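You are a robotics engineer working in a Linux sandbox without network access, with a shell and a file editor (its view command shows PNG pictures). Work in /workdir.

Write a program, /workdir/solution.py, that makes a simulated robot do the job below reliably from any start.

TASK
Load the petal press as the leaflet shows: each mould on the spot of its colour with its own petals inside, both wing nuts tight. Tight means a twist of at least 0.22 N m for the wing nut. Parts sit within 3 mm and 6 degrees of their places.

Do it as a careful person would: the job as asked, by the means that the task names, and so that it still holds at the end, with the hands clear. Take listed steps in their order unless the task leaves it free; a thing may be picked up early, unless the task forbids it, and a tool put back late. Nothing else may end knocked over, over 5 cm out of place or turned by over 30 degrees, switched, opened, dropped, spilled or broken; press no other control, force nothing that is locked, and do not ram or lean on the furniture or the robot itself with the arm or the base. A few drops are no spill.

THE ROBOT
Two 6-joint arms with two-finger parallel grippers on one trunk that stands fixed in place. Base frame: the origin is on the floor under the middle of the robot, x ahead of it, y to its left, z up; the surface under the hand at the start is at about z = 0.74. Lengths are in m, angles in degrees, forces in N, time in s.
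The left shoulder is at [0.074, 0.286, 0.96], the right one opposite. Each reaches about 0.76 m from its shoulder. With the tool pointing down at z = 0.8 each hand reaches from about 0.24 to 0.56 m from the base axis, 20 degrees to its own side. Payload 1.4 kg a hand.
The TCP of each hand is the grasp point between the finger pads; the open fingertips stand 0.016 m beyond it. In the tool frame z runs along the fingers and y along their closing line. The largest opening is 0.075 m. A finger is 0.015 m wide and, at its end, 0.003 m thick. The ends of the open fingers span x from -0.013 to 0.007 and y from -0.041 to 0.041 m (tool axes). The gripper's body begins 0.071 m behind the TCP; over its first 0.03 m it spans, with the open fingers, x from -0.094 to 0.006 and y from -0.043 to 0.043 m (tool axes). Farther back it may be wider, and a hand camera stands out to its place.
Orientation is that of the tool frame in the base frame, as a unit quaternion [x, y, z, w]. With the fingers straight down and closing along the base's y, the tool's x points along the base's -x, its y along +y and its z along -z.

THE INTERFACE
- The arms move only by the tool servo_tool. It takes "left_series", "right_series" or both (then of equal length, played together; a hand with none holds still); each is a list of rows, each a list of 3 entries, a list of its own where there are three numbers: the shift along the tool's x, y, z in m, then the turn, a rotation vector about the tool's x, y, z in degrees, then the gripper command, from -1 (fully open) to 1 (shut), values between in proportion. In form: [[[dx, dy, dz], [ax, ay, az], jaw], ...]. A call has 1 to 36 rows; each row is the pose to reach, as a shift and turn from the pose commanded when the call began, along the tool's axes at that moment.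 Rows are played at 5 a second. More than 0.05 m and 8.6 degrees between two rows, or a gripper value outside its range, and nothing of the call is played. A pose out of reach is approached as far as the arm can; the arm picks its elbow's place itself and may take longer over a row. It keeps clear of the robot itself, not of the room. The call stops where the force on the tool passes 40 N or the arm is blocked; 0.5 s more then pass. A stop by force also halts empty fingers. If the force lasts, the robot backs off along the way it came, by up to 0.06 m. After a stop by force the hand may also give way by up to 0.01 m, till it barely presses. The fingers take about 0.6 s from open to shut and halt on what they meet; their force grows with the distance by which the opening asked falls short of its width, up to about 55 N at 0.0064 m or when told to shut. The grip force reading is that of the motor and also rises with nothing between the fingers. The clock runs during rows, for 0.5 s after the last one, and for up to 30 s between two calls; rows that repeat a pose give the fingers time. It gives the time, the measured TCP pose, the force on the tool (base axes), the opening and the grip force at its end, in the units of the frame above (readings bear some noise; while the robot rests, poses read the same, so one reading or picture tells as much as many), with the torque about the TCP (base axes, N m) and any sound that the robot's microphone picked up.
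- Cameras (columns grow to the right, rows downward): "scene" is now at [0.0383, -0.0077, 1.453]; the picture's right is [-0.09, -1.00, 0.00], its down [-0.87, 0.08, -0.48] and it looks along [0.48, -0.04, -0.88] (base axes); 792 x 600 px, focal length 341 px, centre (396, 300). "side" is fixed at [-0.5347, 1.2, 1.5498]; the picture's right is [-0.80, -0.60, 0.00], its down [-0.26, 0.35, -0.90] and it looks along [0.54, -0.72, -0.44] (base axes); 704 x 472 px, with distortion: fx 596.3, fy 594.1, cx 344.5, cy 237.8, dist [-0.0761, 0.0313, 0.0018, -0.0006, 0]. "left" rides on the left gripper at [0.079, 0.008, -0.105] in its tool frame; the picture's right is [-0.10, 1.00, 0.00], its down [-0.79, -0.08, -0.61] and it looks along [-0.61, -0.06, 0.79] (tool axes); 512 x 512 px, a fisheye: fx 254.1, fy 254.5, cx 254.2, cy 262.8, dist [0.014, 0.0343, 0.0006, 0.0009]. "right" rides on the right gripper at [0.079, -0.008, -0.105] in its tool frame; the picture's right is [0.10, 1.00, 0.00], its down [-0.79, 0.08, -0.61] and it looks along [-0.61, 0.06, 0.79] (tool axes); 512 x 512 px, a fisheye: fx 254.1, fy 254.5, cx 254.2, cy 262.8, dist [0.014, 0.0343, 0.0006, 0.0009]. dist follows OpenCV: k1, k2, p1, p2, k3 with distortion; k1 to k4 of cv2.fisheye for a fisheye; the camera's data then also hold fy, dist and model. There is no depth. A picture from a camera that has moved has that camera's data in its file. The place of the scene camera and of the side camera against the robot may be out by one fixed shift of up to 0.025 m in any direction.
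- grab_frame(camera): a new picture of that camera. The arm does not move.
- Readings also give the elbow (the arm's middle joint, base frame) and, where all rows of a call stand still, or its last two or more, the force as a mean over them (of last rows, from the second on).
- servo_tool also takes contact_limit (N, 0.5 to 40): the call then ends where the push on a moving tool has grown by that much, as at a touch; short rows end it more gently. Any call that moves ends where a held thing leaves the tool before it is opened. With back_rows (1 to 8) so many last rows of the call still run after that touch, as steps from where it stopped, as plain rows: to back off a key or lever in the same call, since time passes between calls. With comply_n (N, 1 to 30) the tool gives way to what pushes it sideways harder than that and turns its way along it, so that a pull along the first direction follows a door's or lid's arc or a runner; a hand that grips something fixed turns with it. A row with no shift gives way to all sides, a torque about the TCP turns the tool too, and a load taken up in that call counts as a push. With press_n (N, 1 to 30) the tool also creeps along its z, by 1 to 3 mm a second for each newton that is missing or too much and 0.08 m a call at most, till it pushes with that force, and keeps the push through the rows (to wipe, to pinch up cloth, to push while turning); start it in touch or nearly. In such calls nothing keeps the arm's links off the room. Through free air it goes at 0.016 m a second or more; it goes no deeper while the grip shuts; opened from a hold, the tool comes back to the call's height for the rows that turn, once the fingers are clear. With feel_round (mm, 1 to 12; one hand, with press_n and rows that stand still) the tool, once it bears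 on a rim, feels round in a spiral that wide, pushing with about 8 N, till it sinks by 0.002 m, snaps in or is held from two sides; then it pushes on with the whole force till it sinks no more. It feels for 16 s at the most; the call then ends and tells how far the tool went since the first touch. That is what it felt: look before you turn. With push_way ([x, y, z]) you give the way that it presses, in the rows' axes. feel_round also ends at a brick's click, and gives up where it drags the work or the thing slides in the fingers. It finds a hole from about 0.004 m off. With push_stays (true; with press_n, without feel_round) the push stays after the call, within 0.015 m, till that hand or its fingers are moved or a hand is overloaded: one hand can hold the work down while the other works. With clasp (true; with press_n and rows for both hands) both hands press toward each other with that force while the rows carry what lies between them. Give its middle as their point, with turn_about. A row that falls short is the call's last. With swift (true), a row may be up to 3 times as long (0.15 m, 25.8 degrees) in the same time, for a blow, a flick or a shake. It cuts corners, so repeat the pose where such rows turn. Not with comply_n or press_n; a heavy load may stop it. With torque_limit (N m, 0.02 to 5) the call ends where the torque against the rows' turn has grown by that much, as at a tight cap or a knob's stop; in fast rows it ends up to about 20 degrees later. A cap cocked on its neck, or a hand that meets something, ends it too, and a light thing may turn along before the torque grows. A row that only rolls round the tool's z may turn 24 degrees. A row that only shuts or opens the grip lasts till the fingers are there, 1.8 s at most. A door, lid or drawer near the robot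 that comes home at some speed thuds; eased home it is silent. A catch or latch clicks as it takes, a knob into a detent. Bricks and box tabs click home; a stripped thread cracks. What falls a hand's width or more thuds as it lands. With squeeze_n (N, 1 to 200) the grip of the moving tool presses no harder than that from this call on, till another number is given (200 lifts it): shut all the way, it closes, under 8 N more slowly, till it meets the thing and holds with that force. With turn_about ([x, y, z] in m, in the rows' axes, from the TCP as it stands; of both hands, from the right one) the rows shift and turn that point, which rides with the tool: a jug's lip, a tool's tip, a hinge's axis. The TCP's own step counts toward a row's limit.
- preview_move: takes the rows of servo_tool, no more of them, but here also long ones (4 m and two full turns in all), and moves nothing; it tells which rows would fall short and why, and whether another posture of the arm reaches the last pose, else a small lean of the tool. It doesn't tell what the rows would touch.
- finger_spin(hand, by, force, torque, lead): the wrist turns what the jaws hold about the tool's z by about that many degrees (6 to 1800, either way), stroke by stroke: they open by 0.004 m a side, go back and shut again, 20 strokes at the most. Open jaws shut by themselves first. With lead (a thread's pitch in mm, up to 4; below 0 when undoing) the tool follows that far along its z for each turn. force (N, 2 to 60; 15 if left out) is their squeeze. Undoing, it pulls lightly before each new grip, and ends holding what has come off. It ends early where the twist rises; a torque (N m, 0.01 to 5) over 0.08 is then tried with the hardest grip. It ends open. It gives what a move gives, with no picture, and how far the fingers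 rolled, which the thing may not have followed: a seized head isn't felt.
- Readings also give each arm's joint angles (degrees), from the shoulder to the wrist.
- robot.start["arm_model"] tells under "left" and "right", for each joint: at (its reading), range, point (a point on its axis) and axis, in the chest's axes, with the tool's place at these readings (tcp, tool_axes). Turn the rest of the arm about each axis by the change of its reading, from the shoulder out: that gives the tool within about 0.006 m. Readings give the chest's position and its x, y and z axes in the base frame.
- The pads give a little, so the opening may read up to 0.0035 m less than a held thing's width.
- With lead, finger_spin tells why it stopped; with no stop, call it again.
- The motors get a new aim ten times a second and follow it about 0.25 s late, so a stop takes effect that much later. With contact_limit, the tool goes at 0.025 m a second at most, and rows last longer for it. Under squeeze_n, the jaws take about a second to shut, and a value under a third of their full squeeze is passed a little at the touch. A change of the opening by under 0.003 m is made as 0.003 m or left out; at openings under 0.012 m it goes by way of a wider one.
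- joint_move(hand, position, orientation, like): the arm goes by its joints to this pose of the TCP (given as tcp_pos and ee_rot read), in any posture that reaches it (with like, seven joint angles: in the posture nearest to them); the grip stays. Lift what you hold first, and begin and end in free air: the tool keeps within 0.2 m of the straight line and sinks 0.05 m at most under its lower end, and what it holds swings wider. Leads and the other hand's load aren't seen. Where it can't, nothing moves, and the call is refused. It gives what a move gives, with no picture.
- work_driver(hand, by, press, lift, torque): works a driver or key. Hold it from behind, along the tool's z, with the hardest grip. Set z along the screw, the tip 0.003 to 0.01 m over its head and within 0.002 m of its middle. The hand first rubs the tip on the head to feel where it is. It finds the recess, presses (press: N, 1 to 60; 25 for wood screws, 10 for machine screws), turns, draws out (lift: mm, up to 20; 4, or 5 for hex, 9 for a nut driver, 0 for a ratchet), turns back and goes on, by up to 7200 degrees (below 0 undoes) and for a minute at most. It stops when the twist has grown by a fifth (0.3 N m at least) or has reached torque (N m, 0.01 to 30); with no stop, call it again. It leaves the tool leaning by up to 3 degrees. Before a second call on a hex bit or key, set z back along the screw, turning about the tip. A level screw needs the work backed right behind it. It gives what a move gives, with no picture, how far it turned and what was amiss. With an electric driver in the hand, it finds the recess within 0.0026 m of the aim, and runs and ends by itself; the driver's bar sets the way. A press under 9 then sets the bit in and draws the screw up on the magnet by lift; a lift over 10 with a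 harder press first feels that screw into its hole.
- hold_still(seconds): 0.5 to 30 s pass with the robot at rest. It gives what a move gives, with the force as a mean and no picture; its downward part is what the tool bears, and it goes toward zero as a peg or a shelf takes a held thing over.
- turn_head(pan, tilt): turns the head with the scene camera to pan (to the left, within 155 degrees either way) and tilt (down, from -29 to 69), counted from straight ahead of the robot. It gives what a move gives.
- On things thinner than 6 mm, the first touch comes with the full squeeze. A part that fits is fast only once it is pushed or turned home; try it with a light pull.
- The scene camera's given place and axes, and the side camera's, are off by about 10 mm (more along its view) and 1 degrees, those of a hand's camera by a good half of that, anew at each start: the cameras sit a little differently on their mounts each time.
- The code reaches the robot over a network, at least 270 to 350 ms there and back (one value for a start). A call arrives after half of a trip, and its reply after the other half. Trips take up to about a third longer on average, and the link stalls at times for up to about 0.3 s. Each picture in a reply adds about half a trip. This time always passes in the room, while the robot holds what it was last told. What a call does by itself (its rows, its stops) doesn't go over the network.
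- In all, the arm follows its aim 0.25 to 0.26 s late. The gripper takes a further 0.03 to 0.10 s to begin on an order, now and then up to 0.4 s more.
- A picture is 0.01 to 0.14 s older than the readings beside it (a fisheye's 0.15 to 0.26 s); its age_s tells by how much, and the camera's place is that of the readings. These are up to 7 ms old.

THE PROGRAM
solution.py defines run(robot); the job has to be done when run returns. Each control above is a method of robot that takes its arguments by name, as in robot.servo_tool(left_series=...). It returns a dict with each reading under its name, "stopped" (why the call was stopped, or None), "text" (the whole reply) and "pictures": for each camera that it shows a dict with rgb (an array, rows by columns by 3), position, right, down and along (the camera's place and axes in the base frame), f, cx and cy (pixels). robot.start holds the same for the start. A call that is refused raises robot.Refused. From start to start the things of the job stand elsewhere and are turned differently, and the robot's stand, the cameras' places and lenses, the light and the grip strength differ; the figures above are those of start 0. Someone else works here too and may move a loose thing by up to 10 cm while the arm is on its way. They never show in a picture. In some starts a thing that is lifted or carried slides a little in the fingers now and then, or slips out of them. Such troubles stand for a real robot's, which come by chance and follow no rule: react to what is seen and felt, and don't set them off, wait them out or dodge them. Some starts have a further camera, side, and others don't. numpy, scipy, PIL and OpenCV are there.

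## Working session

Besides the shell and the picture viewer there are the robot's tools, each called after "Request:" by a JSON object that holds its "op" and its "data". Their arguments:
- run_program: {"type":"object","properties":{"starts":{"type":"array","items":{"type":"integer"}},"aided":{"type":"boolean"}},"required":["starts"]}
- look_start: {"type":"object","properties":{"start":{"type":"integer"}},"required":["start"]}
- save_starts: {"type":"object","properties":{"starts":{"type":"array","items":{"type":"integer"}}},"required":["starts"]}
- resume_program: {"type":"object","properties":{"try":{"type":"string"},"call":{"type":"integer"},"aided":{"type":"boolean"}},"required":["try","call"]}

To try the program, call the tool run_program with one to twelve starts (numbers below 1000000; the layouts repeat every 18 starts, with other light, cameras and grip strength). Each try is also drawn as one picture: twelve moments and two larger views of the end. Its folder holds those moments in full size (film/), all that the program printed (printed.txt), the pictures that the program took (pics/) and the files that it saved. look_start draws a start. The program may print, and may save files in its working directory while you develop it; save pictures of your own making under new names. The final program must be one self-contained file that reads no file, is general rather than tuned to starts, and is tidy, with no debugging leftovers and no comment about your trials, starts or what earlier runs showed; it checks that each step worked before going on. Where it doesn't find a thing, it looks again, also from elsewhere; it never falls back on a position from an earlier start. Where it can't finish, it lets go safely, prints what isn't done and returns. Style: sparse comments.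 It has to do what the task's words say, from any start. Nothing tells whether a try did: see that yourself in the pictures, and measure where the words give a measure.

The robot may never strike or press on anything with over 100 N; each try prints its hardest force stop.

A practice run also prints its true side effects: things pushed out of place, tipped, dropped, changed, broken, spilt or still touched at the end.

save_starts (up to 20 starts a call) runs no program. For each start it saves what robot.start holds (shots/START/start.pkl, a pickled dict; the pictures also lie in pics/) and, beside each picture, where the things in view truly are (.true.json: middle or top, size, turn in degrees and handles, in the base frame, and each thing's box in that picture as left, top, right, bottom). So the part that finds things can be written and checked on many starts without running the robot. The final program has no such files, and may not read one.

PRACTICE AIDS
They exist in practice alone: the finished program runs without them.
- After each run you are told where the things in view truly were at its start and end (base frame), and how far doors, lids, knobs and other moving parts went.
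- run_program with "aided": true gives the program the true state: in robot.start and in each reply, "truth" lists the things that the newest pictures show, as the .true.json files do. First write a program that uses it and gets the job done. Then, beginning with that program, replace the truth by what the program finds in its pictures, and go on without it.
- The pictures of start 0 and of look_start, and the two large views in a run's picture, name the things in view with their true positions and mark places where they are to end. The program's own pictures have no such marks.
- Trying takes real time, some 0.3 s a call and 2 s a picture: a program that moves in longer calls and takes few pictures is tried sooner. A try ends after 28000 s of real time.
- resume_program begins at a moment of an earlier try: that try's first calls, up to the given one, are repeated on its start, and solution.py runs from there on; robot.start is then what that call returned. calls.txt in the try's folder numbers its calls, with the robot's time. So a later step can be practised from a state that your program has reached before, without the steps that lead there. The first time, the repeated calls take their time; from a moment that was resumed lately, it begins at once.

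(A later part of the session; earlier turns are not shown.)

```bash
cd /workdir && cat src/plan.py src/parts.py src/devhead.py src/snap.py src/devtail.py src/x2.py
```

```text
# ---------------------------------------------------------------- choosing grips and ways

# In mm: the fingertips over a part's foot, its seat over the plate, and where it starts to engage over its seat.
TIP_HEIGHT = {"lower": 7.5, "petal": 2.7, "lid": 3.5, "sleeve": 20.0, "bar": 3.0, "washer": 0.8, "nut": 1.8}
SEAT = {"lower": 0.0, "petal": 12.0, "lid": 19.0, "sleeve": 0.0, "bar": 34.0, "washer": 48.0, "nut": 54.0}
ENTRY = {"lower": 5.0, "petal": 3.5, "lid": 7.4, "sleeve": 68.6, "bar": 34.6, "washer": 20.6, "nut": 14.6}
LEANS = np.radians([-42, -36, -28, -20, -10, 0, 8, 15, 22, 28, 34, 39, 44, 48])
HUB, WINGS = 16.0, 37.5


class Grip:
    """The tool's pose on a part: the fingers close level, and lean about their closing line.
    A rough grip, askew or banked, only serves to fetch a part from an awkward place."""

    def __init__(self, body, lean, turn, width, cost=0.0, centre=(0, 0), askew=0.0, bank=0.0):
        half, tip = (FRONT - BACK) / 2, max(TIP_HEIGHT[body.kind], 0.5 + (width / 2 + 4) * math.sin(abs(bank)))
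        overlap = HEIGHT[body.kind] - tip
        R = rot_axis(1, -lean) @ DOWN
        along = np.clip(2 * half * math.sin(lean) / overlap, -1, 1) * (half - 2.5) - 2.5 * (body.kind == "sleeve")
        G = pose(R, -R @ ((FRONT + BACK) / 2 + along, 0, TIP - overlap / 3) * MM)
        G[2, 3] -= apply(G, np.array([(FRONT, 0, TIP), (BACK, 0, TIP)]) * MM)[:, 2].min()
        place = flat(centre[0] * MM, centre[1] * MM, tip * MM, turn)
        self.pose = place @ pose(rot_axis(2, askew) @ rot_axis(0, bank)) @ G
        slant = askew * (body.kind != "nut")
        self.square = place @ pose(rot_axis(2, askew - slant)) @ G
        self.lean, self.cost, self.rough, self.narrowest = lean, cost, abs(askew) + 2 * abs(bank), width * MM
        self.width = (width / math.cos(slant) / math.cos(bank) + 19 * abs(slant) + overlap * abs(bank)) * MM


def holds_of(body):
    """Where the fingers may take a part: turn, width, cost and centre."""
    if body.kind in (*ROUND, "nut"):
        return [(0, {"sleeve": 17.5, "washer": 23.2, "nut": HUB}[body.kind], 0, (0, 0))]
    if body.kind == "bar":
        return [(0, 32, abs(x + 15) / 40, (x, 0)) for x in (0, -20, -45)]
    outline = PETALS[body.paint] if body.kind == "petal" else MOULD
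    width, length = np.ptp(outline, axis=0)
    waist = outline[outline[:, 0].argmax(), 1] if body.kind == "petal" else -2
    return [(k * math.pi / 2, *((width, 0.7, (0, waist)) if k % 2 else (length, 0, (0, 0)))) for k in range(4)]


def rough_holds_of(body):
    holds = holds_of(body) + [(math.pi / 2, WINGS, 0, (0, 0))] * (body.kind == "nut")
    skews = (-26, -17, -8, 1, 9, 17, 26) if body.kind in ("lower", "lid", "nut") else (0,)
    banks = {"sleeve": (-24, -12, 12, 24), "washer": (-7, 7), "petal": (), "bar": ()}.get(body.kind, (-9, 0, 9))
    return [(*hold, a * DEG, b * DEG) for hold in holds for a in skews for b in banks
            if abs(a) < 20 or hold[1] in (HUB, 44)]


def twins(body, T, seated=False):
    """The poses that look the same, or serve the same on the press."""
    count = 24 if body.kind in ROUND or (seated and body.kind == "nut") else 2 if body.kind in ("bar", "nut") else 1
    return T @ pose(rot_axis(2, np.arange(count) * 2 * math.pi / count))


def hand_balls():
    """Balls that cover the hand: centres, radii and the finger that each rides on."""
    rows = [(*p, 0.05 * d, side) for side in (1, -1) for d in (0, 4, 9, 16, 27, 42, 60, 80)
            for p in finger_section(d, side, 0, 3 + d // 16)[0 if d in (0, 27) else 3 + d // 16:]]
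    rows += [(*p, 11, 0) for p in grid(np.linspace(-86, 0, 6), np.linspace(-38, 38, 5), [-78])]
    rows += [(*p, 11, 0) for p in grid((-86, 0), (-45, 45), [-105])]
    rows += [(*p, 14, 0) for p in grid((70, 92), (-16, 0, 16), (-120, -100))]
    rows = np.array(rows, float)
    return rows[:, :3] * MM, rows[:, 3] * MM, rows[:, 4]


class Room:
    """Distances to everything but one part; the hand comes straight down, so only the gap sideways counts."""
    POINTS, RADII, SIDES = hand_balls()
    WRIST = np.array([(*p, 15) for p in grid((45, 92), (-19, 19), (-19, 32))] + [(0, 0, 0, 42), (0, 0, 74, 48)]) * MM
    AMPLE = 15 * MM
    LEAFLET_SLOPE = 0.32
    ROBOT_FRONT = 0.168

    def __init__(self, bench, without=(), floor=TABLE):
        self.bench, self.floor, self.blocks = bench, floor, []
        for shape, T in solids(b for b in (*bench.parts, bench.board) if b not in without):
            for _, corners, _ in shape.solids:
                P = apply(T, corners)
                self.blocks.append((P[:, :2].min(0), P.max(0), ConvexHull(P[:, :2]).equations))

    def gaps(self, P, radii):
        bench, mapped = self.bench, self.bench.on_map(P)
        wall = mapped @ bench.wall[:3] + bench.wall[3] - 6 * MM
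        mapped[..., 0] -= self.LEAFLET_SLOPE * (P[..., 2] - TABLE)
        gap = np.minimum.reduce([bench.from_tall[cell_of(mapped)] - 5 * MM, wall, P[..., 0] - self.ROBOT_FRONT])
        low = P[..., 2] - radii
        gap[low < self.floor] = -0.05
        least, most = P.reshape(-1, 3).min(0) - 0.03, P.reshape(-1, 3).max(0) + 0.03
        for lo, hi, sides in self.blocks:
            if (hi > least).all() and (lo < most[:2]).all():
                near = (low < hi[2]) & (abs(P[..., :2] - (lo + hi[:2]) / 2) < (hi[:2] - lo) / 2 + 0.03).all(-1)
                gap[near] = np.minimum(gap[near], (P[near][:, :2] @ sides[:, :2].T + sides[:, 2]).max(-1))
        return np.minimum((gap - radii).min(-1), self.AMPLE)

    def hand(self, arm, T, opening):
        P = self.POINTS + np.multiply.outer(np.zeros(len(T)) + opening, self.SIDES)[..., None] * (0, 0.5, 0)
        P = np.concatenate([apply_each(T, P), apply_each(arm.chain.wrist(T), self.WRIST[:, :3])], 1)
        return self.gaps(P, np.r_[self.RADII, self.WRIST[:, 3]])

    def part(self, body, T):
        return self.gaps(apply_each(T, body.shape.rows[::4, :3]) + 0.2 * MM * UP, 0.0)

    def laden(self, arm, T):
        if arm.holding is None:
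            return self.hand(arm, T, max(arm.width, arm.opening))
        return np.minimum(self.hand(arm, T, arm.width), self.part(arm.holding, T @ arm.holding.local))


def route(bench, arm, T):
    """Joint poses that lead to T as low and as straight as is safe."""
    q0, q1 = arm.ready if arm.parked else arm.q, arm.near(T)
    start = arm.pose(q=q0)
    n = int(max(norm((T - start)[:3, 3]) / 0.035, norm(untwist(inv(start) @ T)[3:]) / 0.13, abs(q1 - q0)[5] / 0.2))
    shares = np.linspace(0, 1, 2 * n + 3)
    line = np.array([pose(arm.pose(q=q0 + s * (q1 - q0))[:3, :3], (start + s * (T - start))[:3, 3]) for s in shares])
    room, lifts, ways = Room(bench, [arm.holding], TABLE + 0.02 * (n > 1)), np.arange(0, 0.125, 0.008), []
    for bulge in (0, -0.03, 0.03, -0.06, 0.06, -0.1, -0.15):
        way = shifted(line, np.outer(np.minimum(1, 4 * np.minimum(shares, 1 - shares)), (bulge, 0, 0)))
        gap = room.laden(arm, np.concatenate([raised(way, h - 0.018) for h in lifts]))
        merit = np.minimum(gap, 0.012).reshape(len(lifts), -1) - 0.02 * lifts[:, None]
        z = maximum_filter1d(way[:, 2, 3] + lifts[merit.argmax(0)], 3)
        way[:, 2, 3] = np.minimum(np.maximum.accumulate(z), np.maximum.accumulate(z[::-1])[::-1])
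        path = [arm.near(P) for P in way]
        lack = np.maximum(0.012 - room.laden(arm, np.array([raised(arm.pose(q=q), -6 * MM) for q in path])), 0)
        ways.append((norm(lack) + 0.02 * abs(bulge), path[::2]))
        if lack.max() < max(lack[0], lack[-1]) + 2 * MM:
            break
    return [arm.ready] * arm.parked + min(ways, key=lambda w: w[0])[1] + [q1]


def best_of(costs):
    return np.unravel_index(costs.argmin(), costs.shape)


Move = namedtuple("Move", "cost body arm grip start end final")


class Planner:
    DETOUR = 3.0

    def __init__(self, bench, body, failures=(), holds=None):
        self.bench, self.body, self.room = bench, body, Room(bench, [body])
        self.failures = [move for move in failures if move.body is body]
        self.use([Grip(body, lean, *hold) for hold in holds or holds_of(body) for lean in LEANS])

    def use(self, grips):
        self.grips, self.G = grips, np.array([g.pose for g in grips])
        self.widths, self.leans, self.extra, self.rough = np.array([(g.width, g.lean, g.cost, g.rough) for g in grips]).T

    def costs(self, arm, poses, seating=False, check=True):
        """The cost of each grip (columns) on the part at each pose (rows)."""
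        T = poses[:, None] @ self.G
        rise = (ENTRY[self.body.kind] * seating + 6) * MM
        margin = np.minimum(arm.solve(T)[1], arm.solve(shifted(T, rise * UP))[1])
        lean = np.where(self.leans > 0, self.leans, -0.8 * self.leans) / DEG
        cost = (lean / (20 if seating else 30)) ** 2 + (5 * DEG / np.maximum(margin, DEG)) ** 2
        cost += np.where(self.rough > 0, np.inf if seating else 2 + 6 * self.rough, seating * self.extra)
        for move in self.failures:
            cost += (move.arm is arm) * np.exp(-4 * np.square(self.G - move.grip.pose).sum((1, 2)))
        cost[margin < 2 * DEG] = np.inf
        i, k = np.nonzero(cost < np.inf)
        if check and len(i):
            spares = [3] if seating else [9] if self.body.parent is None else [9, 0]
            gap = np.min([self.room.hand(arm, raised(T[i, k], 2.5 * MM), self.widths[k] + s * MM) for s in spares], 0)
            cost[i, k] += np.where(gap > 0.3 * MM, 8 * MM / (0.5 * MM + np.maximum(gap, 0)), np.inf)
        return cost

    def spots(self):
        """Free level places on the table, for a change of grip or of hand."""
        P = grid(np.arange(0.24, 0.58, 0.02), np.arange(-0.48, 0.45, 0.02), [TABLE + 0.5 * MM])
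        reach = min(norm(self.body.shape.corners[:, :2]).max(), 0.035)
        free = self.bench.from_edge[cell_of(self.bench.on_map(P))] > reach + 8 * MM
        P = P[free & (self.room.gaps(P[:, None] + at(np.r_[circle(reach), circle(reach / 2)], 0), 0.0) > 4 * MM)]
        return pose(rot_axis(2, np.arange(12) * math.pi / 6), P[:, None] * (1, 1, 0) + TABLE * UP)

    def both(self, poses, **options):
        return np.array([self.costs(arm, poses, **options) for arm in self.bench.arms])

    def plan(self, seat):
        """The best move to the seat, or else to a place from which the seat is easier to reach."""
        body, starts, ends = self.body, twins(self.body, self.body.pose()), twins(self.body, seat, True)
        picks = self.both(starts)
        if picks.min() > 5:
            self.use(self.grips + [Grip(body, lean, *hold) for hold in rough_holds_of(body) for lean in LEANS])
            picks = self.both(starts)
        places = self.both(ends, seating=True)
        if body.kind == "nut":
            places = np.max([np.roll(places, k, 1) for k in range(5)], 0)
        starts, picks = starts[picks.argmin(1)], picks.min(1)
        ends, places = ends[places.argmin(1)], places.min(1)
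        a, k = best_of(picks + places)
        move = Move(picks[a, k] + places[a, k], body, self.bench.arms[a], self.grips[k], starts[a, k], ends[a, k], True)
        if move.cost > picks.min() + places.min() + self.DETOUR + 1:
            keep = np.union1d(np.argsort(picks.min(0))[:24], np.argsort(places.min(0))[:16])
            self.use([self.grips[k] for k in keep])
            move = self.detour(starts[:, keep], picks[:, keep], places[:, keep], move)
        return move

    def detour(self, starts, picks, places, best):
        spots = self.spots().reshape(-1, 4, 4)
        if not len(spots):
            return best
        rough = self.both(spots, check=False)
        put, take = ((rough + c[:, None]).min((0, 2)) for c in (picks, places))
        alike, again = min(12, len(twins(self.body, spots[0]))), places.min() + 3 * self.DETOUR
        take = np.tile(take.reshape(len(spots) // 12, alike, -1).min(1), alike).ravel()
        hope = put + np.minimum(take, again) + self.DETOUR
        for n in np.argsort(hope)[[k * (k + 6) // 4 for k in range(40) if k * (k + 6) // 4 < len(hope)]]:
            if hope[n] + 1 >= best.cost:
                break
            if self.room.part(self.body, spots[n, None])[0] < 4 * MM:
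                continue
            costs = self.both(twins(self.body, spots[n]))
            a, k = best_of(picks + costs[:, 0])
            cost = picks[a, k] + costs[a, 0, k] + min((places + costs.min(1)).min(), again) + self.DETOUR
            if cost < best.cost:
                best = Move(cost, self.body, self.bench.arms[a], self.grips[k], starts[a, k], spots[n], False)
        return best

    def sweep(self):
        """The arm, the lean and the span of headings in which a nut on its stud can best be turned."""
        headings = np.radians(np.arange(-180, 181, 5))
        poses = pose(rot_axis(2, headings), self.body.pose()[:3, 3])
        runs = np.array([self.costs(arm, poses) < 6 for arm in self.bench.arms], int)
        for i in range(1, len(headings)):
            runs[:, i] *= runs[:, i - 1] + 1
        a, i, k = best_of(25 * abs(self.leans - 15 * DEG) - np.minimum(runs, 39) - 0.01 * runs)
        if runs[a, i, k] < 12:
            raise Trouble("found no way to turn " + self.body.name)
        spare = max(0, runs[a, i, k] - 39) * 2.5 * DEG
        return self.bench.arms[a], self.leans[k], headings[i - runs[a, i, k] + 1] + spare, headings[i] - spare


# ---------------------------------------------------------------- the kit

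PAIRS = {"white": "pink", "blue": "red", "teal": "orange", "yellow": "purple"}
PETALS = {
    "pink": mirrored([(2.7, -21), (6.8, -9.5), (10.6, 3.6), (12, 13.6), (9.3, 19.6), (4.5, 21)]),
    "red": mirrored([(2.5, -17.5), (12, -6), (15.5, 4.5), (12.8, 12.5), (5, 17.5)]),
    "orange": mirrored([(2.2, -13.5), (11.5, -4), (17, 5.5), (14.8, 10.5), (6, 13.5)]),
    "purple": mirrored([(3, -21.5), (7, -13), (8.5, -3), (7.3, 6), (4.5, 14.5), (1, 21.5)]),
}
HOLLOW = {"pink": 0.0, "red": 1.5, "orange": 1.5, "purple": 0.5}
MOULD = mirrored([(22, -27), (22, 18), (13, 27)])
PLATE, RIB, PITCH, STUD, STUD_TOP, PEDESTAL = 15.4, 5.0, 49.6, 124.2, 84.0, 16.0
ROUND = ("sleeve", "washer")
HEIGHT = {"base": PLATE, "lower": 15.5, "petal": 7.0, "lid": 14.0, "sleeve": 34.0, "bar": 14.0, "washer": 6.0,
          "nut": 11.0}


def base_shape():
    s = Shape().solid(prism(rectangle(-145, 145, -41.9, 41.9), 0, PLATE), "slate")
    for k, colour in enumerate(PAIRS):
        x = PITCH * (k - 1.5)
        s.mark(circle(10.9, x, 0, 32), PLATE, colour, "slate").mark(circle(4, x, -37), PLATE, colour, "slate")
        for g in (1, -1):
            s.solid(prism([(x + g * 22.8, 27.7), (x + g * 14.5, 27.7), (x + g * 22.8, 19.4)], PLATE, PLATE + RIB),
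                    "slate")
    for x in PITCH * np.arange(-2, 3):
        s.solid(prism(rectangle(x - 2, x + 2, -27.7, 27.7), PLATE, PLATE + RIB), "slate")
    for g in (1, -1):
        s.solid(prism(rectangle(-101.2, 101.2, g * 27.7, g * 31.6), PLATE, PLATE + RIB), "slate")
        s.solid(prism(circle(3.55, g * STUD, 0, 16), PLATE, STUD_TOP), "steel")
    return s.done()


def lower_shape(colour):
    s = Shape().solid(prism(MOULD, 0, HEIGHT["lower"]), colour)
    for x in (15.5, -15.5):
        s.solid(np.r_[prism(circle(1.6, x, -19.5, 10), HEIGHT["lower"], 24.2), at(circle(0.6, x, -19.5, 10), 26.4)],
                "steel")
    return s.done()


def lid_shape(colour):
    top, petal = HEIGHT["lid"], PAIRS[colour]
    s = Shape().solid(prism(MOULD, 0, top), colour)
    s.mark(0.6 * (PETALS[petal] + (0, HOLLOW[petal] + 5)), top, petal, colour)
    for x in (15.5, -15.5):
        s.mark(circle(2.4, x, -19.5, 12), top, "hole", colour)
    return s.done()


def petal_shape(colour):
    return Shape().solid(prism(PETALS[colour], 0, HEIGHT["petal"]), colour).done()


def ring_shape(radius, height, paint, bore=4.85):
    return Shape().solid(prism(circle(radius), 0, height), paint).mark(circle(bore), height, "hole", paint)


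def bar_shape():
    s = Shape().solid(prism(rectangle(-142.2, 142.2, -16, 16), 0, HEIGHT["bar"]), "beech")
    for x in (STUD, -STUD):
        s.mark(circle(4.85, x), HEIGHT["bar"], "hole", "beech")
    return s.done()


def nut_shape():
    s = ring_shape(8, HEIGHT["nut"], "brass", 4.6)
    wing = [(7.5, 3), (15.5, 7), (18.8, 15), (18.3, 19.5), (15.5, 21.5), (12.5, 19.5), (7.5, 11)]
    for g in (1, -1):
        s.solid([(g * x, y, z) for x, z in wing for y in (-1.8, 1.8)], "brass")
    return s.done()


def board_shape():
    s = Shape().solid(prism(rectangle(-104, 104, -27, 27), 0, 6), "beech")
    for x in (-78, -26, 26, 78):
        s.solid(prism(rectangle(x - 5, x + 5, -10, 10), 6, 16), "beech", False)
    return s.done()


TIP, FRONT, BACK = 16.0, 6.0, -7.9


def finger_section(depth, side, grow=0.0, count=2):
    inner = np.interp(depth, (0, 26.8, 60, 85), (-0.5, 0.65, 2.8, 2.8)) - grow
    outer = np.interp(depth, (0, 26.8, 60, 85), (1.56, 6.5, 20.4, 34)) + grow
    return [(x, side * y, TIP - depth + grow * (depth == 0)) for y in (inner, outer)
            for x in np.linspace(FRONT + grow, BACK - 0.9 * depth - grow, count)]


def finger_shape(side, grow=0.0):
    s = Shape()
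    for a, b in ((0, 26.8), (26.8, 60), (60, 85)):
        s.solid(finger_section(a, side, grow) + finger_section(b, side, grow), "black", b < 85 and not grow)
    r = s.done().rows
    inner, front = (r[:, 7] * side < -0.9) | (r[:, 13] * side < -0.9), r[:, 0] > (FRONT - 0.1) * MM
    keep = (front & ~inner & (r[:, 2] > (TIP - 52) * MM)) | (~front & inner & (r[:, 2] > (TIP - 40) * MM))
    s.rows, s.rank = r[keep], s.rank[keep]
    return s


def palm_shape():
    s = Shape().solid(prism(rectangle(-94, 10, -55, 55), -110, -60), "black", False)
    return s.solid(prism(circle(36, -44, 0, 12), -230, -100), "black", False).done()
import os
os.environ['OPENBLAS_NUM_THREADS']='1'

import pickle, time, traceback
np.set_printoptions(precision=1,suppress=True,linewidth=200)
def show(T): return '(%.1f %.1f %.1f y%.1f t%.1f)'%(T[0,3]/MM,T[1,3]/MM,(T[2,3]-TABLE*(T[2,3]>.5))/MM,yaw_of(T)/DEG,tilt_of(T)/DEG)
def snapshot(B):
    N=B.world.nodes
    def enc(v): return ('node',N.index(v)) if isinstance(v,(Body,Arm)) else v
    skip=('world','shape','robot','chain','fingers','screens','at')
    return dict(P=B.world.P,nodes=[{k:enc(v) for k,v in n.__dict__.items() if k not in skip and not(k=='reply' and v.get('pictures'))} for n in N])
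def restore(B,S,maps):
    N=B.world.nodes;B.world.P=S['P'].copy();B.__dict__.update(maps)
    for n,d in zip(N,S['nodes']):
        for k,v in d.items(): setattr(n,k,N[v[1]] if isinstance(v,tuple) and v and isinstance(v[0],str) and v[0]=='node' else v.copy() if isinstance(v,np.ndarray) else v)
def readlog(f):
    L=[]
    with open(f,'rb') as h:
        while True:
            try: L.append(pickle.load(h))
            except Exception: return L

cv2.setNumThreads(0)
class Logged:
    def __init__(s,r): s.r=r;s.start=r.start;s.Refused=r.Refused;s.n=0;s.t=0;s.f=open('log.pkl','wb');s.txt=open('notes.txt','w');s.bench=None;s.maps=False;s.put(dict(call='start',reply=dict(r.start)))
    def put(s,e): pickle.dump(dict(e,n=s.n),s.f);s.f.flush()
    def __getattr__(s,name):
        def call(**k):
            B=s.bench;st=pickle.dumps(snapshot(B))
            if not s.maps and hasattr(B,'mapped'): s.maps=True;s.put(dict(call='maps',maps={a:getattr(B,a) for a in('table','whole_table','from_edge','from_tall','wall','mapped')}))
            try: r=getattr(s.r,name)(**k)
            except s.Refused as e: note('REFUSED',name,e);raise
            s.n+=1;s.t=r.get('t',s.t);e=dict(r)
            e['pictures']={c:dict(p,rgb=cv2.imencode('.png',p['rgb'],[cv2.IMWRITE_PNG_COMPRESSION,1])[1]) for c,p in (r.get('pictures') or {}).items()}
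            s.put(dict(call=name,args=k,reply=e,state=st))
            extra=[l for l in r['text'].split('\n') if not l.startswith(('t:','left_','right_','chest','head pan','left joints allow','right joints allow'))]
            if extra and name!='grab_frame': note('TEXT',name,extra)
            return r
        return call
LOG=None
def note(*a): print('%d t%.0f'%(LOG.n,LOG.t),*[round(float(x),2) if isinstance(x,(float,np.floating)) else np.array(x) if isinstance(x,tuple) else x for x in a],file=LOG.txt,flush=True)
def record(*a): pass
import builtins
def print(*a,**k):
    if 'file' in k: builtins.print(*a,**k)
    else: note('PRINT',*a)
def run(robot):
    global LOG
    LOG=Logged(robot);t0=time.time();job=Job(LOG);LOG.bench=job.bench
    try: main(job)
    except Exception: note(traceback.format_exc());builtins.print(traceback.format_exc()[-600:])
    builtins.print('real',round(time.time()-t0),'cpu',round(time.process_time()),'calls',LOG.n)
def main(job): job.work()
def main(job):
    global TIGHT
    job.prepare();ok=[job.fill(s) for s in job.stages];s=int(os.getcwd().split('start')[-1])
    for i,n in enumerate(job.bench.nuts):
        NUT_HOLDS[:]=[h[:4]+(3*((k+i)%2),) for k,h in enumerate(NUT_HOLDS)]
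        if job.seated(n): job.tighten(n)
    if s%3==0 and n in job.tight:
        for TIGHT in(.3,.6,.8,1.0,1.3):
            note('RAMP',TIGHT);job.wrench(n)
    job.survey();builtins.print('stages',ok,'tight',len(job.tight),'t',round(LOG.t))
```

```bash
cd /workdir && cat src/kin.py src/cam.py src/world.py src/find.py
```

```text
import math
from collections import namedtuple

import cv2
import numpy as np
from scipy.ndimage import maximum_filter1d, minimum_filter1d
from scipy.spatial import ConvexHull
from scipy.spatial.transform import Rotation

MM = 0.001
DEG = math.pi / 180
TABLE = 0.74
UP = np.array([0.0, 0.0, 1.0])
DOWN = np.diag([-1.0, 1.0, -1.0])


# ---------------------------------------------------------------- geometry

def rot(v):
    return cv2.Rodrigues(np.array(v, float).reshape(3))[0]


def rotvec(R):
    return Rotation.from_matrix(R).as_rotvec()


def rot_axis(k, a):
    a = np.asarray(a, float)
    R = np.zeros(a.shape + (3, 3))
    i, j = (k + 1) % 3, (k + 2) % 3
    R[..., k, k] = 1
    R[..., i, i] = R[..., j, j] = np.cos(a)
    R[..., j, i] = np.sin(a)
    R[..., i, j] = -R[..., j, i]
    return R


def pose(R=np.eye(3), p=(0, 0, 0)):
    p = np.asarray(p, float)
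    T = np.zeros(np.broadcast_shapes(R.shape[:-2], p.shape[:-1]) + (4, 4))
    T[..., :3, :3], T[..., :3, 3], T[..., 3, 3] = R, p, 1
    return T


def flat(x, y, z, yaw=0.0):
    return pose(rot_axis(2, yaw), (x, y, z))


def inv(T):
    R = np.swapaxes(T[..., :3, :3], -1, -2)
    return pose(R, -(R @ T[..., :3, 3:])[..., 0])


def apply(T, P):
    return np.asarray(P, float) @ T[:3, :3].T + T[:3, 3]


def apply_each(T, P):
    return P @ np.swapaxes(T[:, :3, :3], 1, 2) + T[:, None, :3, 3]


def shifted(T, d):
    T = T.copy()
    T[..., :3, 3] += d
    return T


def raised(T, height):
    return shifted(T, np.multiply.outer(height, UP))


def turned(T, point, angle):
    return flat(*point, angle) @ flat(*-point) @ T


def yaw_of(T):
    return math.atan2(T[1, 0] - T[0, 1], T[0, 0] + T[1, 1])


def tilt_of(T):
    return math.acos(np.clip(T[2, 2], -1, 1))


def wrap(a, period=2 * math.pi):
    return (a + period / 2) % period - period / 2


def norm(v):
    return np.linalg.norm(v, axis=-1)


def unit(v):
    return v / np.maximum(norm(v), 1e-12)[..., None]


def twist(x):
    return pose(rot(x[3:6]), x[:3])


def untwist(T):
    return np.r_[T[:3, 3], rotvec(T[:3, :3])]


class Chain:
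    """Closed-form kinematics; the left arm's readings are mirrored onto the right arm's convention."""
    HUB, UPPER, FORE, CRANK, WRIST = 0.02, 0.264, 0.245, 0.06, 0.074
    HAND = np.array([0.044, 0.0, 0.1663])
    ALIGN = np.array([[0, 0, 1.0], [0, 1, 0], [-1, 0, 0]])
    LOW = np.radians([-140, -88, 27, -88, -88, -118])
    HIGH = np.radians([140, 118, 175, 88, 88, 118])

    def __init__(self, side):
        self.side = side
        self.root = np.array([0.06, 0.3 * side, 0.96])

    def joints(self, reading):
        q = np.radians(np.array(reading)[[0, 1, 3, 4, 5, 6]] - [0, 0, 0, 0, 90, 0])
        return q * [-self.side, 1, 1, 1, -self.side, -self.side]

    def reading(self, q):
        angles = np.degrees(q * [-self.side, 1, 1, 1, -self.side, -self.side]) + [0, 0, 0, 0, 90, 0]
        return np.insert(angles, 2, 0).tolist()

    def frames(self, q):
        A = rot_axis(2, q[0])
        B = A @ rot_axis(1, q[1] + q[2] - math.pi / 2)
        C = B @ rot_axis(1, q[3])
        R = C @ rot_axis(2, -q[4]) @ rot_axis(0, q[5]) @ self.ALIGN
        shoulder = self.root + self.HUB * A[:, 0]
        elbow = shoulder + self.UPPER * (A[:, 0] * math.sin(q[1]) + UP * math.cos(q[1]))
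        pitch = elbow + B @ (self.FORE, 0, self.CRANK)
        wrist = pitch + self.WRIST * C[:, 0]
        points = np.array([self.root, shoulder, elbow, pitch, wrist, wrist])
        axes = np.array([UP, A[:, 1], A[:, 1], A[:, 1], -C[:, 2], R[:, 2]])
        return pose(R, wrist + R @ self.HAND), points, axes

    def fk(self, q):
        return self.frames(q)[0]

    def jacobian(self, q):
        T, points, axes = self.frames(q)
        return np.c_[np.cross(axes, T[:3, 3] - points), axes].T

    def ik(self, T):
        """Joint angles for tool poses, and the least margin to a limit (below 0: out of reach)."""
        R = T[..., :3, :3]
        w = T[..., :3, 3] - R @ self.HAND - self.root
        swing = np.arctan2(w[..., 1], w[..., 0])
        M = rot_axis(2, -swing) @ R @ self.ALIGN.T
        pitch = np.arctan2(-M[..., 2, 0], M[..., 0, 0])
        sway = -np.arcsin(np.clip(M[..., 1, 0], -1, 1))
        roll = np.arctan2(-M[..., 1, 2], M[..., 1, 1])
        r = np.hypot(w[..., 0], w[..., 1]) - self.HUB - self.WRIST * np.cos(pitch)
        h = w[..., 2] + self.WRIST * np.sin(pitch)
        fore = math.hypot(self.FORE, self.CRANK)
        c = (r * r + h * h - self.UPPER ** 2 - fore ** 2) / (2 * self.UPPER * fore)
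        bend = np.arccos(np.clip(c, -1, 1))
        lift = np.arctan2(r, h) - np.arctan2(fore * np.sin(bend), self.UPPER + fore * np.cos(bend))
        elbow = bend + math.atan2(self.CRANK, self.FORE)
        q = np.stack([swing, lift, elbow, pitch - lift - elbow + math.pi / 2, sway, roll], -1)
        return q, self.margin(q)

    def margin(self, q):
        return np.minimum(q - self.LOW, self.HIGH - q).min(-1)

    def wrist(self, T):
        """The frame of the wrist's motor for tool poses; the motor stands out along its x."""
        centre = T[..., :3, 3] - T[..., :3, :3] @ self.HAND
        side = unit(np.cross(UP, centre - self.root))
        out = unit(np.cross(T[..., :3, 2], side))
        return pose(np.stack([out, side, np.cross(out, side)], -1), centre)


class Lens:
    def __init__(self, picture):
        self.f = np.array([picture["f"], picture.get("fy", picture["f"])])
        self.c = np.array([picture["cx"], picture["cy"]]) - 0.5
        self.k = np.array(picture["dist"]) if picture.get("model") == "fisheye" else None
        self.size = np.array(picture["rgb"].shape[1::-1])

    def bent(self, t):
        s = t * t
        return t * (1 + s * (self.k[0] + s * (self.k[1] + s * (self.k[2] + s * self.k[3]))))

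    def project(self, P):
        if self.k is None:
            return P[..., :2] / np.maximum(P[..., 2:], 1e-3) * self.f + self.c
        r = np.sqrt(P[..., 0] ** 2 + P[..., 1] ** 2) + 1e-9
        return P[..., :2] * (self.bent(np.arctan2(r, P[..., 2])) / r)[..., None] * self.f + self.c

    def rays(self, uv):
        xy = (np.asarray(uv, float) - self.c) / self.f
        r = norm(xy)[..., None] + 1e-9
        grid = np.linspace(0, 1.6, 400)
        t = np.arctan(r) if self.k is None else np.interp(r, self.bent(grid), grid)
        return np.concatenate([xy / r * np.sin(t), np.cos(t)], -1)

    def slopes(self, P):
        uv = self.project(P)
        return uv, np.stack([(self.project(P + 1e-6 * e) - uv) * 1e6 for e in np.eye(3)], -1)

    def shows(self, uv, border=4):
        inside = ((uv > border) & (uv < self.size - 1 - border)).all(-1)
        return inside if self.k is None else inside & (norm((uv - self.c) / self.f) < 1.10)


def camera_pose(picture):
    u, _, vt = np.linalg.svd(np.array([picture["right"], picture["down"], picture["along"]]).T)
    return pose(u @ vt, picture["position"])


# ---------------------------------------------------------------- what is where: one Kalman filter

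def lever(link, start, end):
    link = link.copy()
    link[:3] += np.cross(link[3:].T, end - start).T
    return link


def sigmas(xy, z, tilt, yaw):
    return np.array([xy * MM, xy * MM, z * MM, tilt * DEG, tilt * DEG, yaw * DEG])


class Body:
    """A rigid thing whose pose is estimated against its parent: the room, the press or a hand."""

    def __init__(self, world, name, kind=None, shape=None, paint=None):
        self.world, self.name, self.kind, self.shape, self.paint = world, name, kind, shape, paint
        self.at = world.claim(self, 6)
        self.parent, self.local, self.seat = None, np.eye(4), None
        self.known = self.sure = False
        self.seen, self.support = 0, 0.0

    def put(self, T, sigma, parent=None):
        self.local = T if parent is None else inv(parent.pose()) @ T
        self.parent, self.known, self.seat = parent, True, None
        self.world.reset(self.at, sigma)

    def yaw_doubt(self, rim):
        """The turn in degrees that shifts the rim by so many millimetres."""
        return 0.01 if self.kind in ROUND else rim * MM / self.shape.radius / DEG

    def move(self, T):
        self.local = self.local @ inv(self.pose()) @ T

    def forget(self):
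        self.local, self.parent, self.known, self.seat = self.pose(), None, False, None

    def hang(self, parent):
        """Changes the parent, and keeps the pose and all that is known about it."""
        T, L = self.pose(), self.link()
        if parent is not None:
            L -= lever(parent.link(), parent.pose()[:3, 3], T[:3, 3])
        F = np.eye(len(self.world.P))
        F[self.at] = np.kron(np.eye(2), T[:3, :3].T) @ L
        self.world.P = F @ self.world.P @ F.T
        self.local, self.parent = T if parent is None else inv(parent.pose()) @ T, parent

    def doubt(self, shifts, turns, about):
        """Allows for shifts, and turns about a point, of about these sizes in the room's axes."""
        T, turns = self.pose(), np.reshape(turns, (-1, 3))
        V = np.r_[np.c_[shifts, np.zeros_like(shifts)], np.c_[np.cross(turns, T[:3, 3] - about), turns]]
        V = V @ np.kron(np.eye(2), T[:3, :3])
        self.world.P[np.ix_(self.at, self.at)] += V.T @ V

    def pose(self, x=None):
        T = self.local if x is None else self.local @ twist(x[self.at])
        return T if self.parent is None else self.parent.pose(x) @ T

    def link(self):
        T = self.pose()
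        if self.parent is None:
            L = np.zeros((6, len(self.world.P)))
        else:
            L = lever(self.parent.link(), self.parent.pose()[:3, 3], T[:3, 3])
        L[:3, self.at[:3]] = L[3:, self.at[3:]] = T[:3, :3]
        return L

    def absorb(self, x):
        self.local = self.local @ twist(x[self.at])

    def missed(self):
        return self.seen >= 12 and self.support < 0.42

    def gone(self):
        return self.seen >= (20 if self.seat is None else 50) and self.support < 0.18


class World:
    NOISE = 3.0

    def __init__(self):
        self.nodes, self.P = [], np.zeros((0, 0))

    def claim(self, node, size):
        self.nodes.append(node)
        self.P = np.pad(self.P, (0, size))
        index = np.arange(len(self.P) - size, len(self.P))
        self.reset(index, 1e-5)
        return index

    def reset(self, index, sigma):
        self.fade(index, 0.0, sigma)

    def fade(self, index, keep, sigma):
        self.P[index] *= keep
        self.P[:, index] *= keep
        self.P[index, index] += (1 - keep ** 2) * np.square(sigma)

    def loosen(self, index, sigma):
        self.P[index, index] += np.square(sigma)

    def absorb(self, x, P):
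        for node in self.nodes:
            node.absorb(x)
        self.P = (P + P.T) / 2


class Match:
    """Brings the modelled edges onto one picture; x is the correction of the world found so far."""

    def __init__(self, world, view, camera, bodies, screens=()):
        self.world, self.view, self.camera, self.bodies, self.screens = world, view, camera, bodies, screens
        self.x = np.zeros(len(world.P))
        self.P = world.P.copy()

    def model(self, x, bodies):
        return self.camera.pose(x), [b.pose(x) for b in bodies]

    def edges(self, bodies, spacing):
        self.view.pose = self.camera.pose(self.x)
        others = [(b.shape, b.pose(self.x)) for b in self.bodies if b not in bodies]
        others += [(shape, node.pose(self.x)) for shape, node in self.screens if node not in bodies]
        return self.view.edges([(b.shape, b.pose(self.x)) for b in bodies], others, spacing)

    def search(self, bodies, spacing, least=1.2, rounds=4):
        """Tries a grid along the most uncertain directions, as long as these shift the edges by pixels."""
        for _ in range(rounds):
            edges = self.edges(bodies, spacing)
            if len(edges) < 8:
                return
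            plain = (edges.inner != edges.outer) & ~edges.shiny
            edges = edges[plain] if plain.sum() > 40 else edges
            edges = edges[::len(edges) // 160 + 1]
            eye, poses = self.model(self.x, bodies)
            P, uv, normal, J = self.view.place(edges, poses)
            eye, own = eye[:3, 3], self.camera.link()
            links = np.array([lever(b.link(), T[:3, 3], eye) - own for b, T in zip(bodies, poses)])
            G = (np.concatenate([J, np.cross((P - eye)[:, None], J)], 2) @ links[edges.owner]).reshape(-1, len(self.x))
            root = np.linalg.cholesky(self.P)
            M = G @ root
            size, way = np.linalg.eigh(M.T @ M / len(edges))
            size, way = np.sqrt(size[-3:]), root @ way[:, -3:]
            if size[-1] < least:
                return
            step = max(1.5, (np.prod(6.5 * size + 2) / 2500) ** (1 / 3))
            trials = grid(*[span(3.2, step / s) for s in size])
            moved = (uv + (trials @ (G @ way).T).reshape(len(trials), -1, 2)).astype(np.float32)
            fits = self.view.contrast(edges, moved, normal.astype(np.float32), max(1.8, 0.9 * step))
            score = fits @ edges.weight / edges.weight.sum() - 0.006 * (trials ** 2).sum(1)
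            self.x = self.x + way @ trials[score.argmax()]
            self.P = self.P - way * (size ** 2 / (size ** 2 + (0.65 * step) ** 2)) @ way.T

    def fit(self, bodies, spacing=4.0, windows=(3, 2, 1.4, 1, 0.8, 0.7)):
        """Returns the share of the edge samples that the picture confirms."""
        edges = self.edges(bodies, spacing)
        for b in bodies:
            b.seen, b.support = 0, 0.0
        if len(edges) < 6:
            return 0.0
        links = [node.link() for node in (self.camera, *bodies)]
        self.x, H, good = self.view.fit(edges, lambda x: self.model(x, bodies), links,
                                        np.linalg.inv(self.world.P) * World.NOISE, self.x, windows)
        self.P = np.linalg.inv(H) * World.NOISE
        for i in np.unique(edges.owner):
            mine = edges.owner == i
            bodies[i].seen, bodies[i].support = mine.sum(), np.average(good[mine], weights=edges.weight[mine])
        return np.average(good, weights=edges.weight)


# ---------------------------------------------------------------- finding parts anywhere on the table

CELL = 2 * MM
CORNER = np.array([0.12, -0.78])
CELLS = (350, 730)
LEAST = {"petal": 0.44, "sleeve": 0.65, "washer": 0.62, "nut": 0.65}


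def cell_of(P):
    index = np.clip(np.rint((P[..., :2] - CORNER) / CELL).astype(int), 0, np.array(CELLS) - 1)
    return index[..., 0], index[..., 1]


def disc(radius):
    return cv2.getStructuringElement(cv2.MORPH_ELLIPSE, (2 * round(radius / CELL) + 1,) * 2)


def opened(mask, radius):
    return cv2.morphologyEx(mask.astype(np.uint8), cv2.MORPH_OPEN, disc(radius)) > 0


def distance_from(mask):
    return cv2.distanceTransform((~mask).astype(np.uint8), cv2.DIST_L2, 5) * CELL


def solids(bodies):
    return [(b.shape, b.pose()) for b in bodies if b.known]


def in_view(view, shape, T, others):
    """The share of a part that is in the picture and not behind other things."""
    P = apply(T, shape.rows[::5, :3])
    free = view.lens.shows(view.pixels(P))
    if others:
        free &= cast(view.pose[:3, 3], P, others)[0] > 0.998
    return free.mean()


def probes(body):
    """Groups of (points on the part in mm, paint, weight) that tell it from its surroundings; the first is central."""
    centre, paint = np.zeros((1, 2)), body.paint
    rim = np.r_[MOULD, (MOULD + np.roll(MOULD, 1, 0)) / 2]
    if body.kind == "base":
        spots = [(centre + (PITCH * (k - 1.5), 0), colour, 0.2) for k, colour in enumerate(PAIRS)]
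        return [(centre, paint, 0.0), (grid((-136, -110, -50, 0, 50, 110, 136), (-35, 35)), paint, 1), *spots]
    if body.kind == "bar":
        return [(centre + (STUD, 0), "hole", 0.5), (centre - (STUD, 0), "hole", 0.5),
                (grid((-136, -110, -70, -25, 25, 70, 110, 136), (-8, 8)), "wood", 1)]
    if body.kind == "lid":
        return [(centre, paint, -0.3), (rim * 0.75, paint, 1), (rim * 1.4, paint, -0.7), (centre, PAIRS[paint], 0.3)]
    if body.kind == "lower":
        return [(centre, paint, 0.1), (rim * 0.75, paint, 1), (rim * 1.4, paint, -0.7),
                (circle(4, 0, 3, 4), PAIRS[paint], -1)]
    if body.kind == "petal":
        return [(centre, paint, 0.1), (PETALS[paint] * 0.8, paint, 1), (PETALS[paint] * 1.5, paint, -0.7)]
    inside, outside = {"sleeve": (5, 27), "washer": (8, 19), "nut": (6, 27)}[body.kind]
    return [(centre, paint, 0.0), (circle(inside, n=8), paint, 1), (circle(outside, n=12), paint, -1),
            (circle(outside, n=12), "wood", 0.3)]


class Top:
    """A picture laid flat at some height over the table."""

    def __init__(self, view, level=TABLE + 12 * MM):
        self.view, self.level, self.eye, self.maps = view, level, view.pose[:3, 3].copy(), {}
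        P = at(grid(*map(np.arange, CELLS)) * CELL + CORNER, self.level).reshape(*CELLS, 3)
        uv = view.lens.project(apply(inv(view.pose), P).astype(np.float32))
        self.points, self.shown = P, view.lens.shows(uv)
        self.hue = hue(sample(view.image, uv))

    def like(self, paint):
        if paint not in self.maps:
            light = self.hue[2]
            if paint == "hole":
                ring = disc(10 * MM) - np.pad(disc(8 * MM), 1)
                value = cv2.dilate(np.clip((cv2.erode(light, ring) - light) / 0.7, 0, 1), disc(6 * MM))
            elif paint == "black":
                value = np.clip((math.log(105) - light) / 0.3, 0, 1) * (1 - self.like("brass") * (light > math.log(70)))
            else:
                wanted, wood = hue(PAINTS[paint]), hue(PAINTS["wood"])
                apart = math.hypot(wanted[0] - wood[0], wanted[1] - wood[1])
                off = np.hypot(self.hue[0] - wanted[0], self.hue[1] - wanted[1]) / max(0.16, 0.45 * apart)
                dim = (light - wanted[2]) / (0.75 if paint == "brass" else 0.55)
                value = 1 / (1 + np.square(np.square(off)) + np.square(np.square(dim)))
            self.maps[paint] = (value * self.shown).astype(np.float32)
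        return self.maps[paint]

    def moved(self, P, z):
        """Points slid along their lines of sight to a height."""
        return self.eye + (P - self.eye) * (z - self.eye[2]) / (P[..., 2:] - self.eye[2])

    def covered(self, things):
        mask = np.zeros(CELLS, np.uint8)
        for shape, T in things:
            for _, corners, _ in shape.solids:
                P = apply(T, corners)
                if P[:, 2].max() < self.eye[2] - 0.01:
                    outline = np.stack(cell_of(self.moved(P, self.level))[::-1], -1)
                    cv2.fillConvexPoly(mask, cv2.convexHull(outline.astype(np.int32)), 1)
        return mask > 0

    def guesses(self, body, area, count):
        groups = probes(body)
        first = cv2.blur(self.like(groups[0][1]), ({"bar": 11, "lid": 19}.get(body.kind, 7),) * 2) * area
        if body.kind == "bar":
            first *= first >= cv2.dilate(first, disc(10 * MM))
        else:
            first[1::2] = first[:, 1::2] = 0
        seeds = np.argwhere(first > 0.25)
        turns = {"base": 120, "bar": 360, "lid": 12, "lower": 12, "petal": 24}.get(body.kind, 1)
        yaws = np.arange(turns) * 2 * math.pi / turns
        R = rot_axis(2, yaws)[:, :2, :2]
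        pad = 140
        flat_seeds = (seeds + pad) @ (CELLS[1] + 2 * pad, 1)
        score = np.zeros((len(seeds), turns), np.float32)
        for points, paint, weight in groups:
            like = np.pad(self.like(paint), pad).ravel()
            for p in (points - groups[0][0]) * MM / CELL:
                offset = np.rint(R @ p).astype(int) @ (CELLS[1] + 2 * pad, 1)
                score += weight / len(points) * like[flat_seeds[:, None] + offset]
        found = []
        while len(found) < count and score.size and score.max() > 0.25:
            i, k = np.unravel_index(score.argmax(), score.shape)
            xy = seeds[i] * CELL + CORNER - R[k] @ groups[0][0][0] * MM
            found.append((score[i, k] / sum(max(g[2], 0) for g in groups), np.r_[xy, self.level], yaws[k]))
            score[norm(seeds - seeds[i]) * CELL < 24 * MM] = 0
        return [f for f in found if f[0] > found[0][0] - 0.3]

    def find(self, body, area, others, floors):
        """The best match of a part as (score, pose); it may lie on the given floors or on other things."""
        best = (0.0, None)
        for colour, P, yaw in self.guesses(body, area, 4):
            reach = cast(self.eye, P[None], others)[0][0] if others else np.inf
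            under = self.eye[2] + (P - self.eye)[2] * reach
            for floor in floors + [under] * (TABLE < float(under) < TABLE + 0.07):
                x, y, _ = self.moved(P, floor + HEIGHT[body.kind] * MM * (0.5 if body.kind == "sleeve" else 0.8))
                fit, T = best_turn(self.view, body, flat(x, y, floor, yaw), others)
                shown = min(1, in_view(self.view, body.shape, T, others) + 0.15)
                best = max(best, ((0.7 * fit + 0.3 * colour) * shown, T), key=lambda b: b[0])
        return best


def snap(view, shape, T, others, reach, swing):
    """Slides and turns a level part until its edges meet the picture's."""
    pixel = norm(view.pose[:3, 3] - T[:3, 3]) / view.lens.f[0]
    score = 0.0
    for step in (max(1.6 * pixel, reach / 4), 0.6 * pixel):
        edges = view.edges([(shape, T)], others, np.clip(shape.radius / pixel / 9, 1, 10))
        if len(edges) < 10:
            return 0.0, T
        turn = max(step / shape.radius, swing / 4)
        trials = grid(span(reach, step), span(reach, step), [0], [0], [0], span(swing, turn))
        fits = view.sweep(edges, [T], T[:3, 3], trials, max(1.2, 0.9 * step / pixel))
        score, x = fits.max(), trials[fits.argmax()]
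        T = pose(rot(x[3:]) @ T[:3, :3], T[:3, 3] + x[:3])
        reach, swing = step, min(swing, turn)
    return score, T


def best_turn(view, body, T, others):
    turns, swing = {"base": (1, 3), "bar": (1, 1.5), "lid": (8, 22), "lower": (8, 22), "petal": (6, 25),
                    "nut": (6, 15)}.get(body.kind, (1, 0))
    period = math.pi if body.kind == "nut" else 2 * math.pi
    return max((snap(view, body.shape, T @ flat(0, 0, 0, period * k / turns), others, 7 * MM, swing * DEG)
                for k in range(turns)), key=lambda s: s[0])
```

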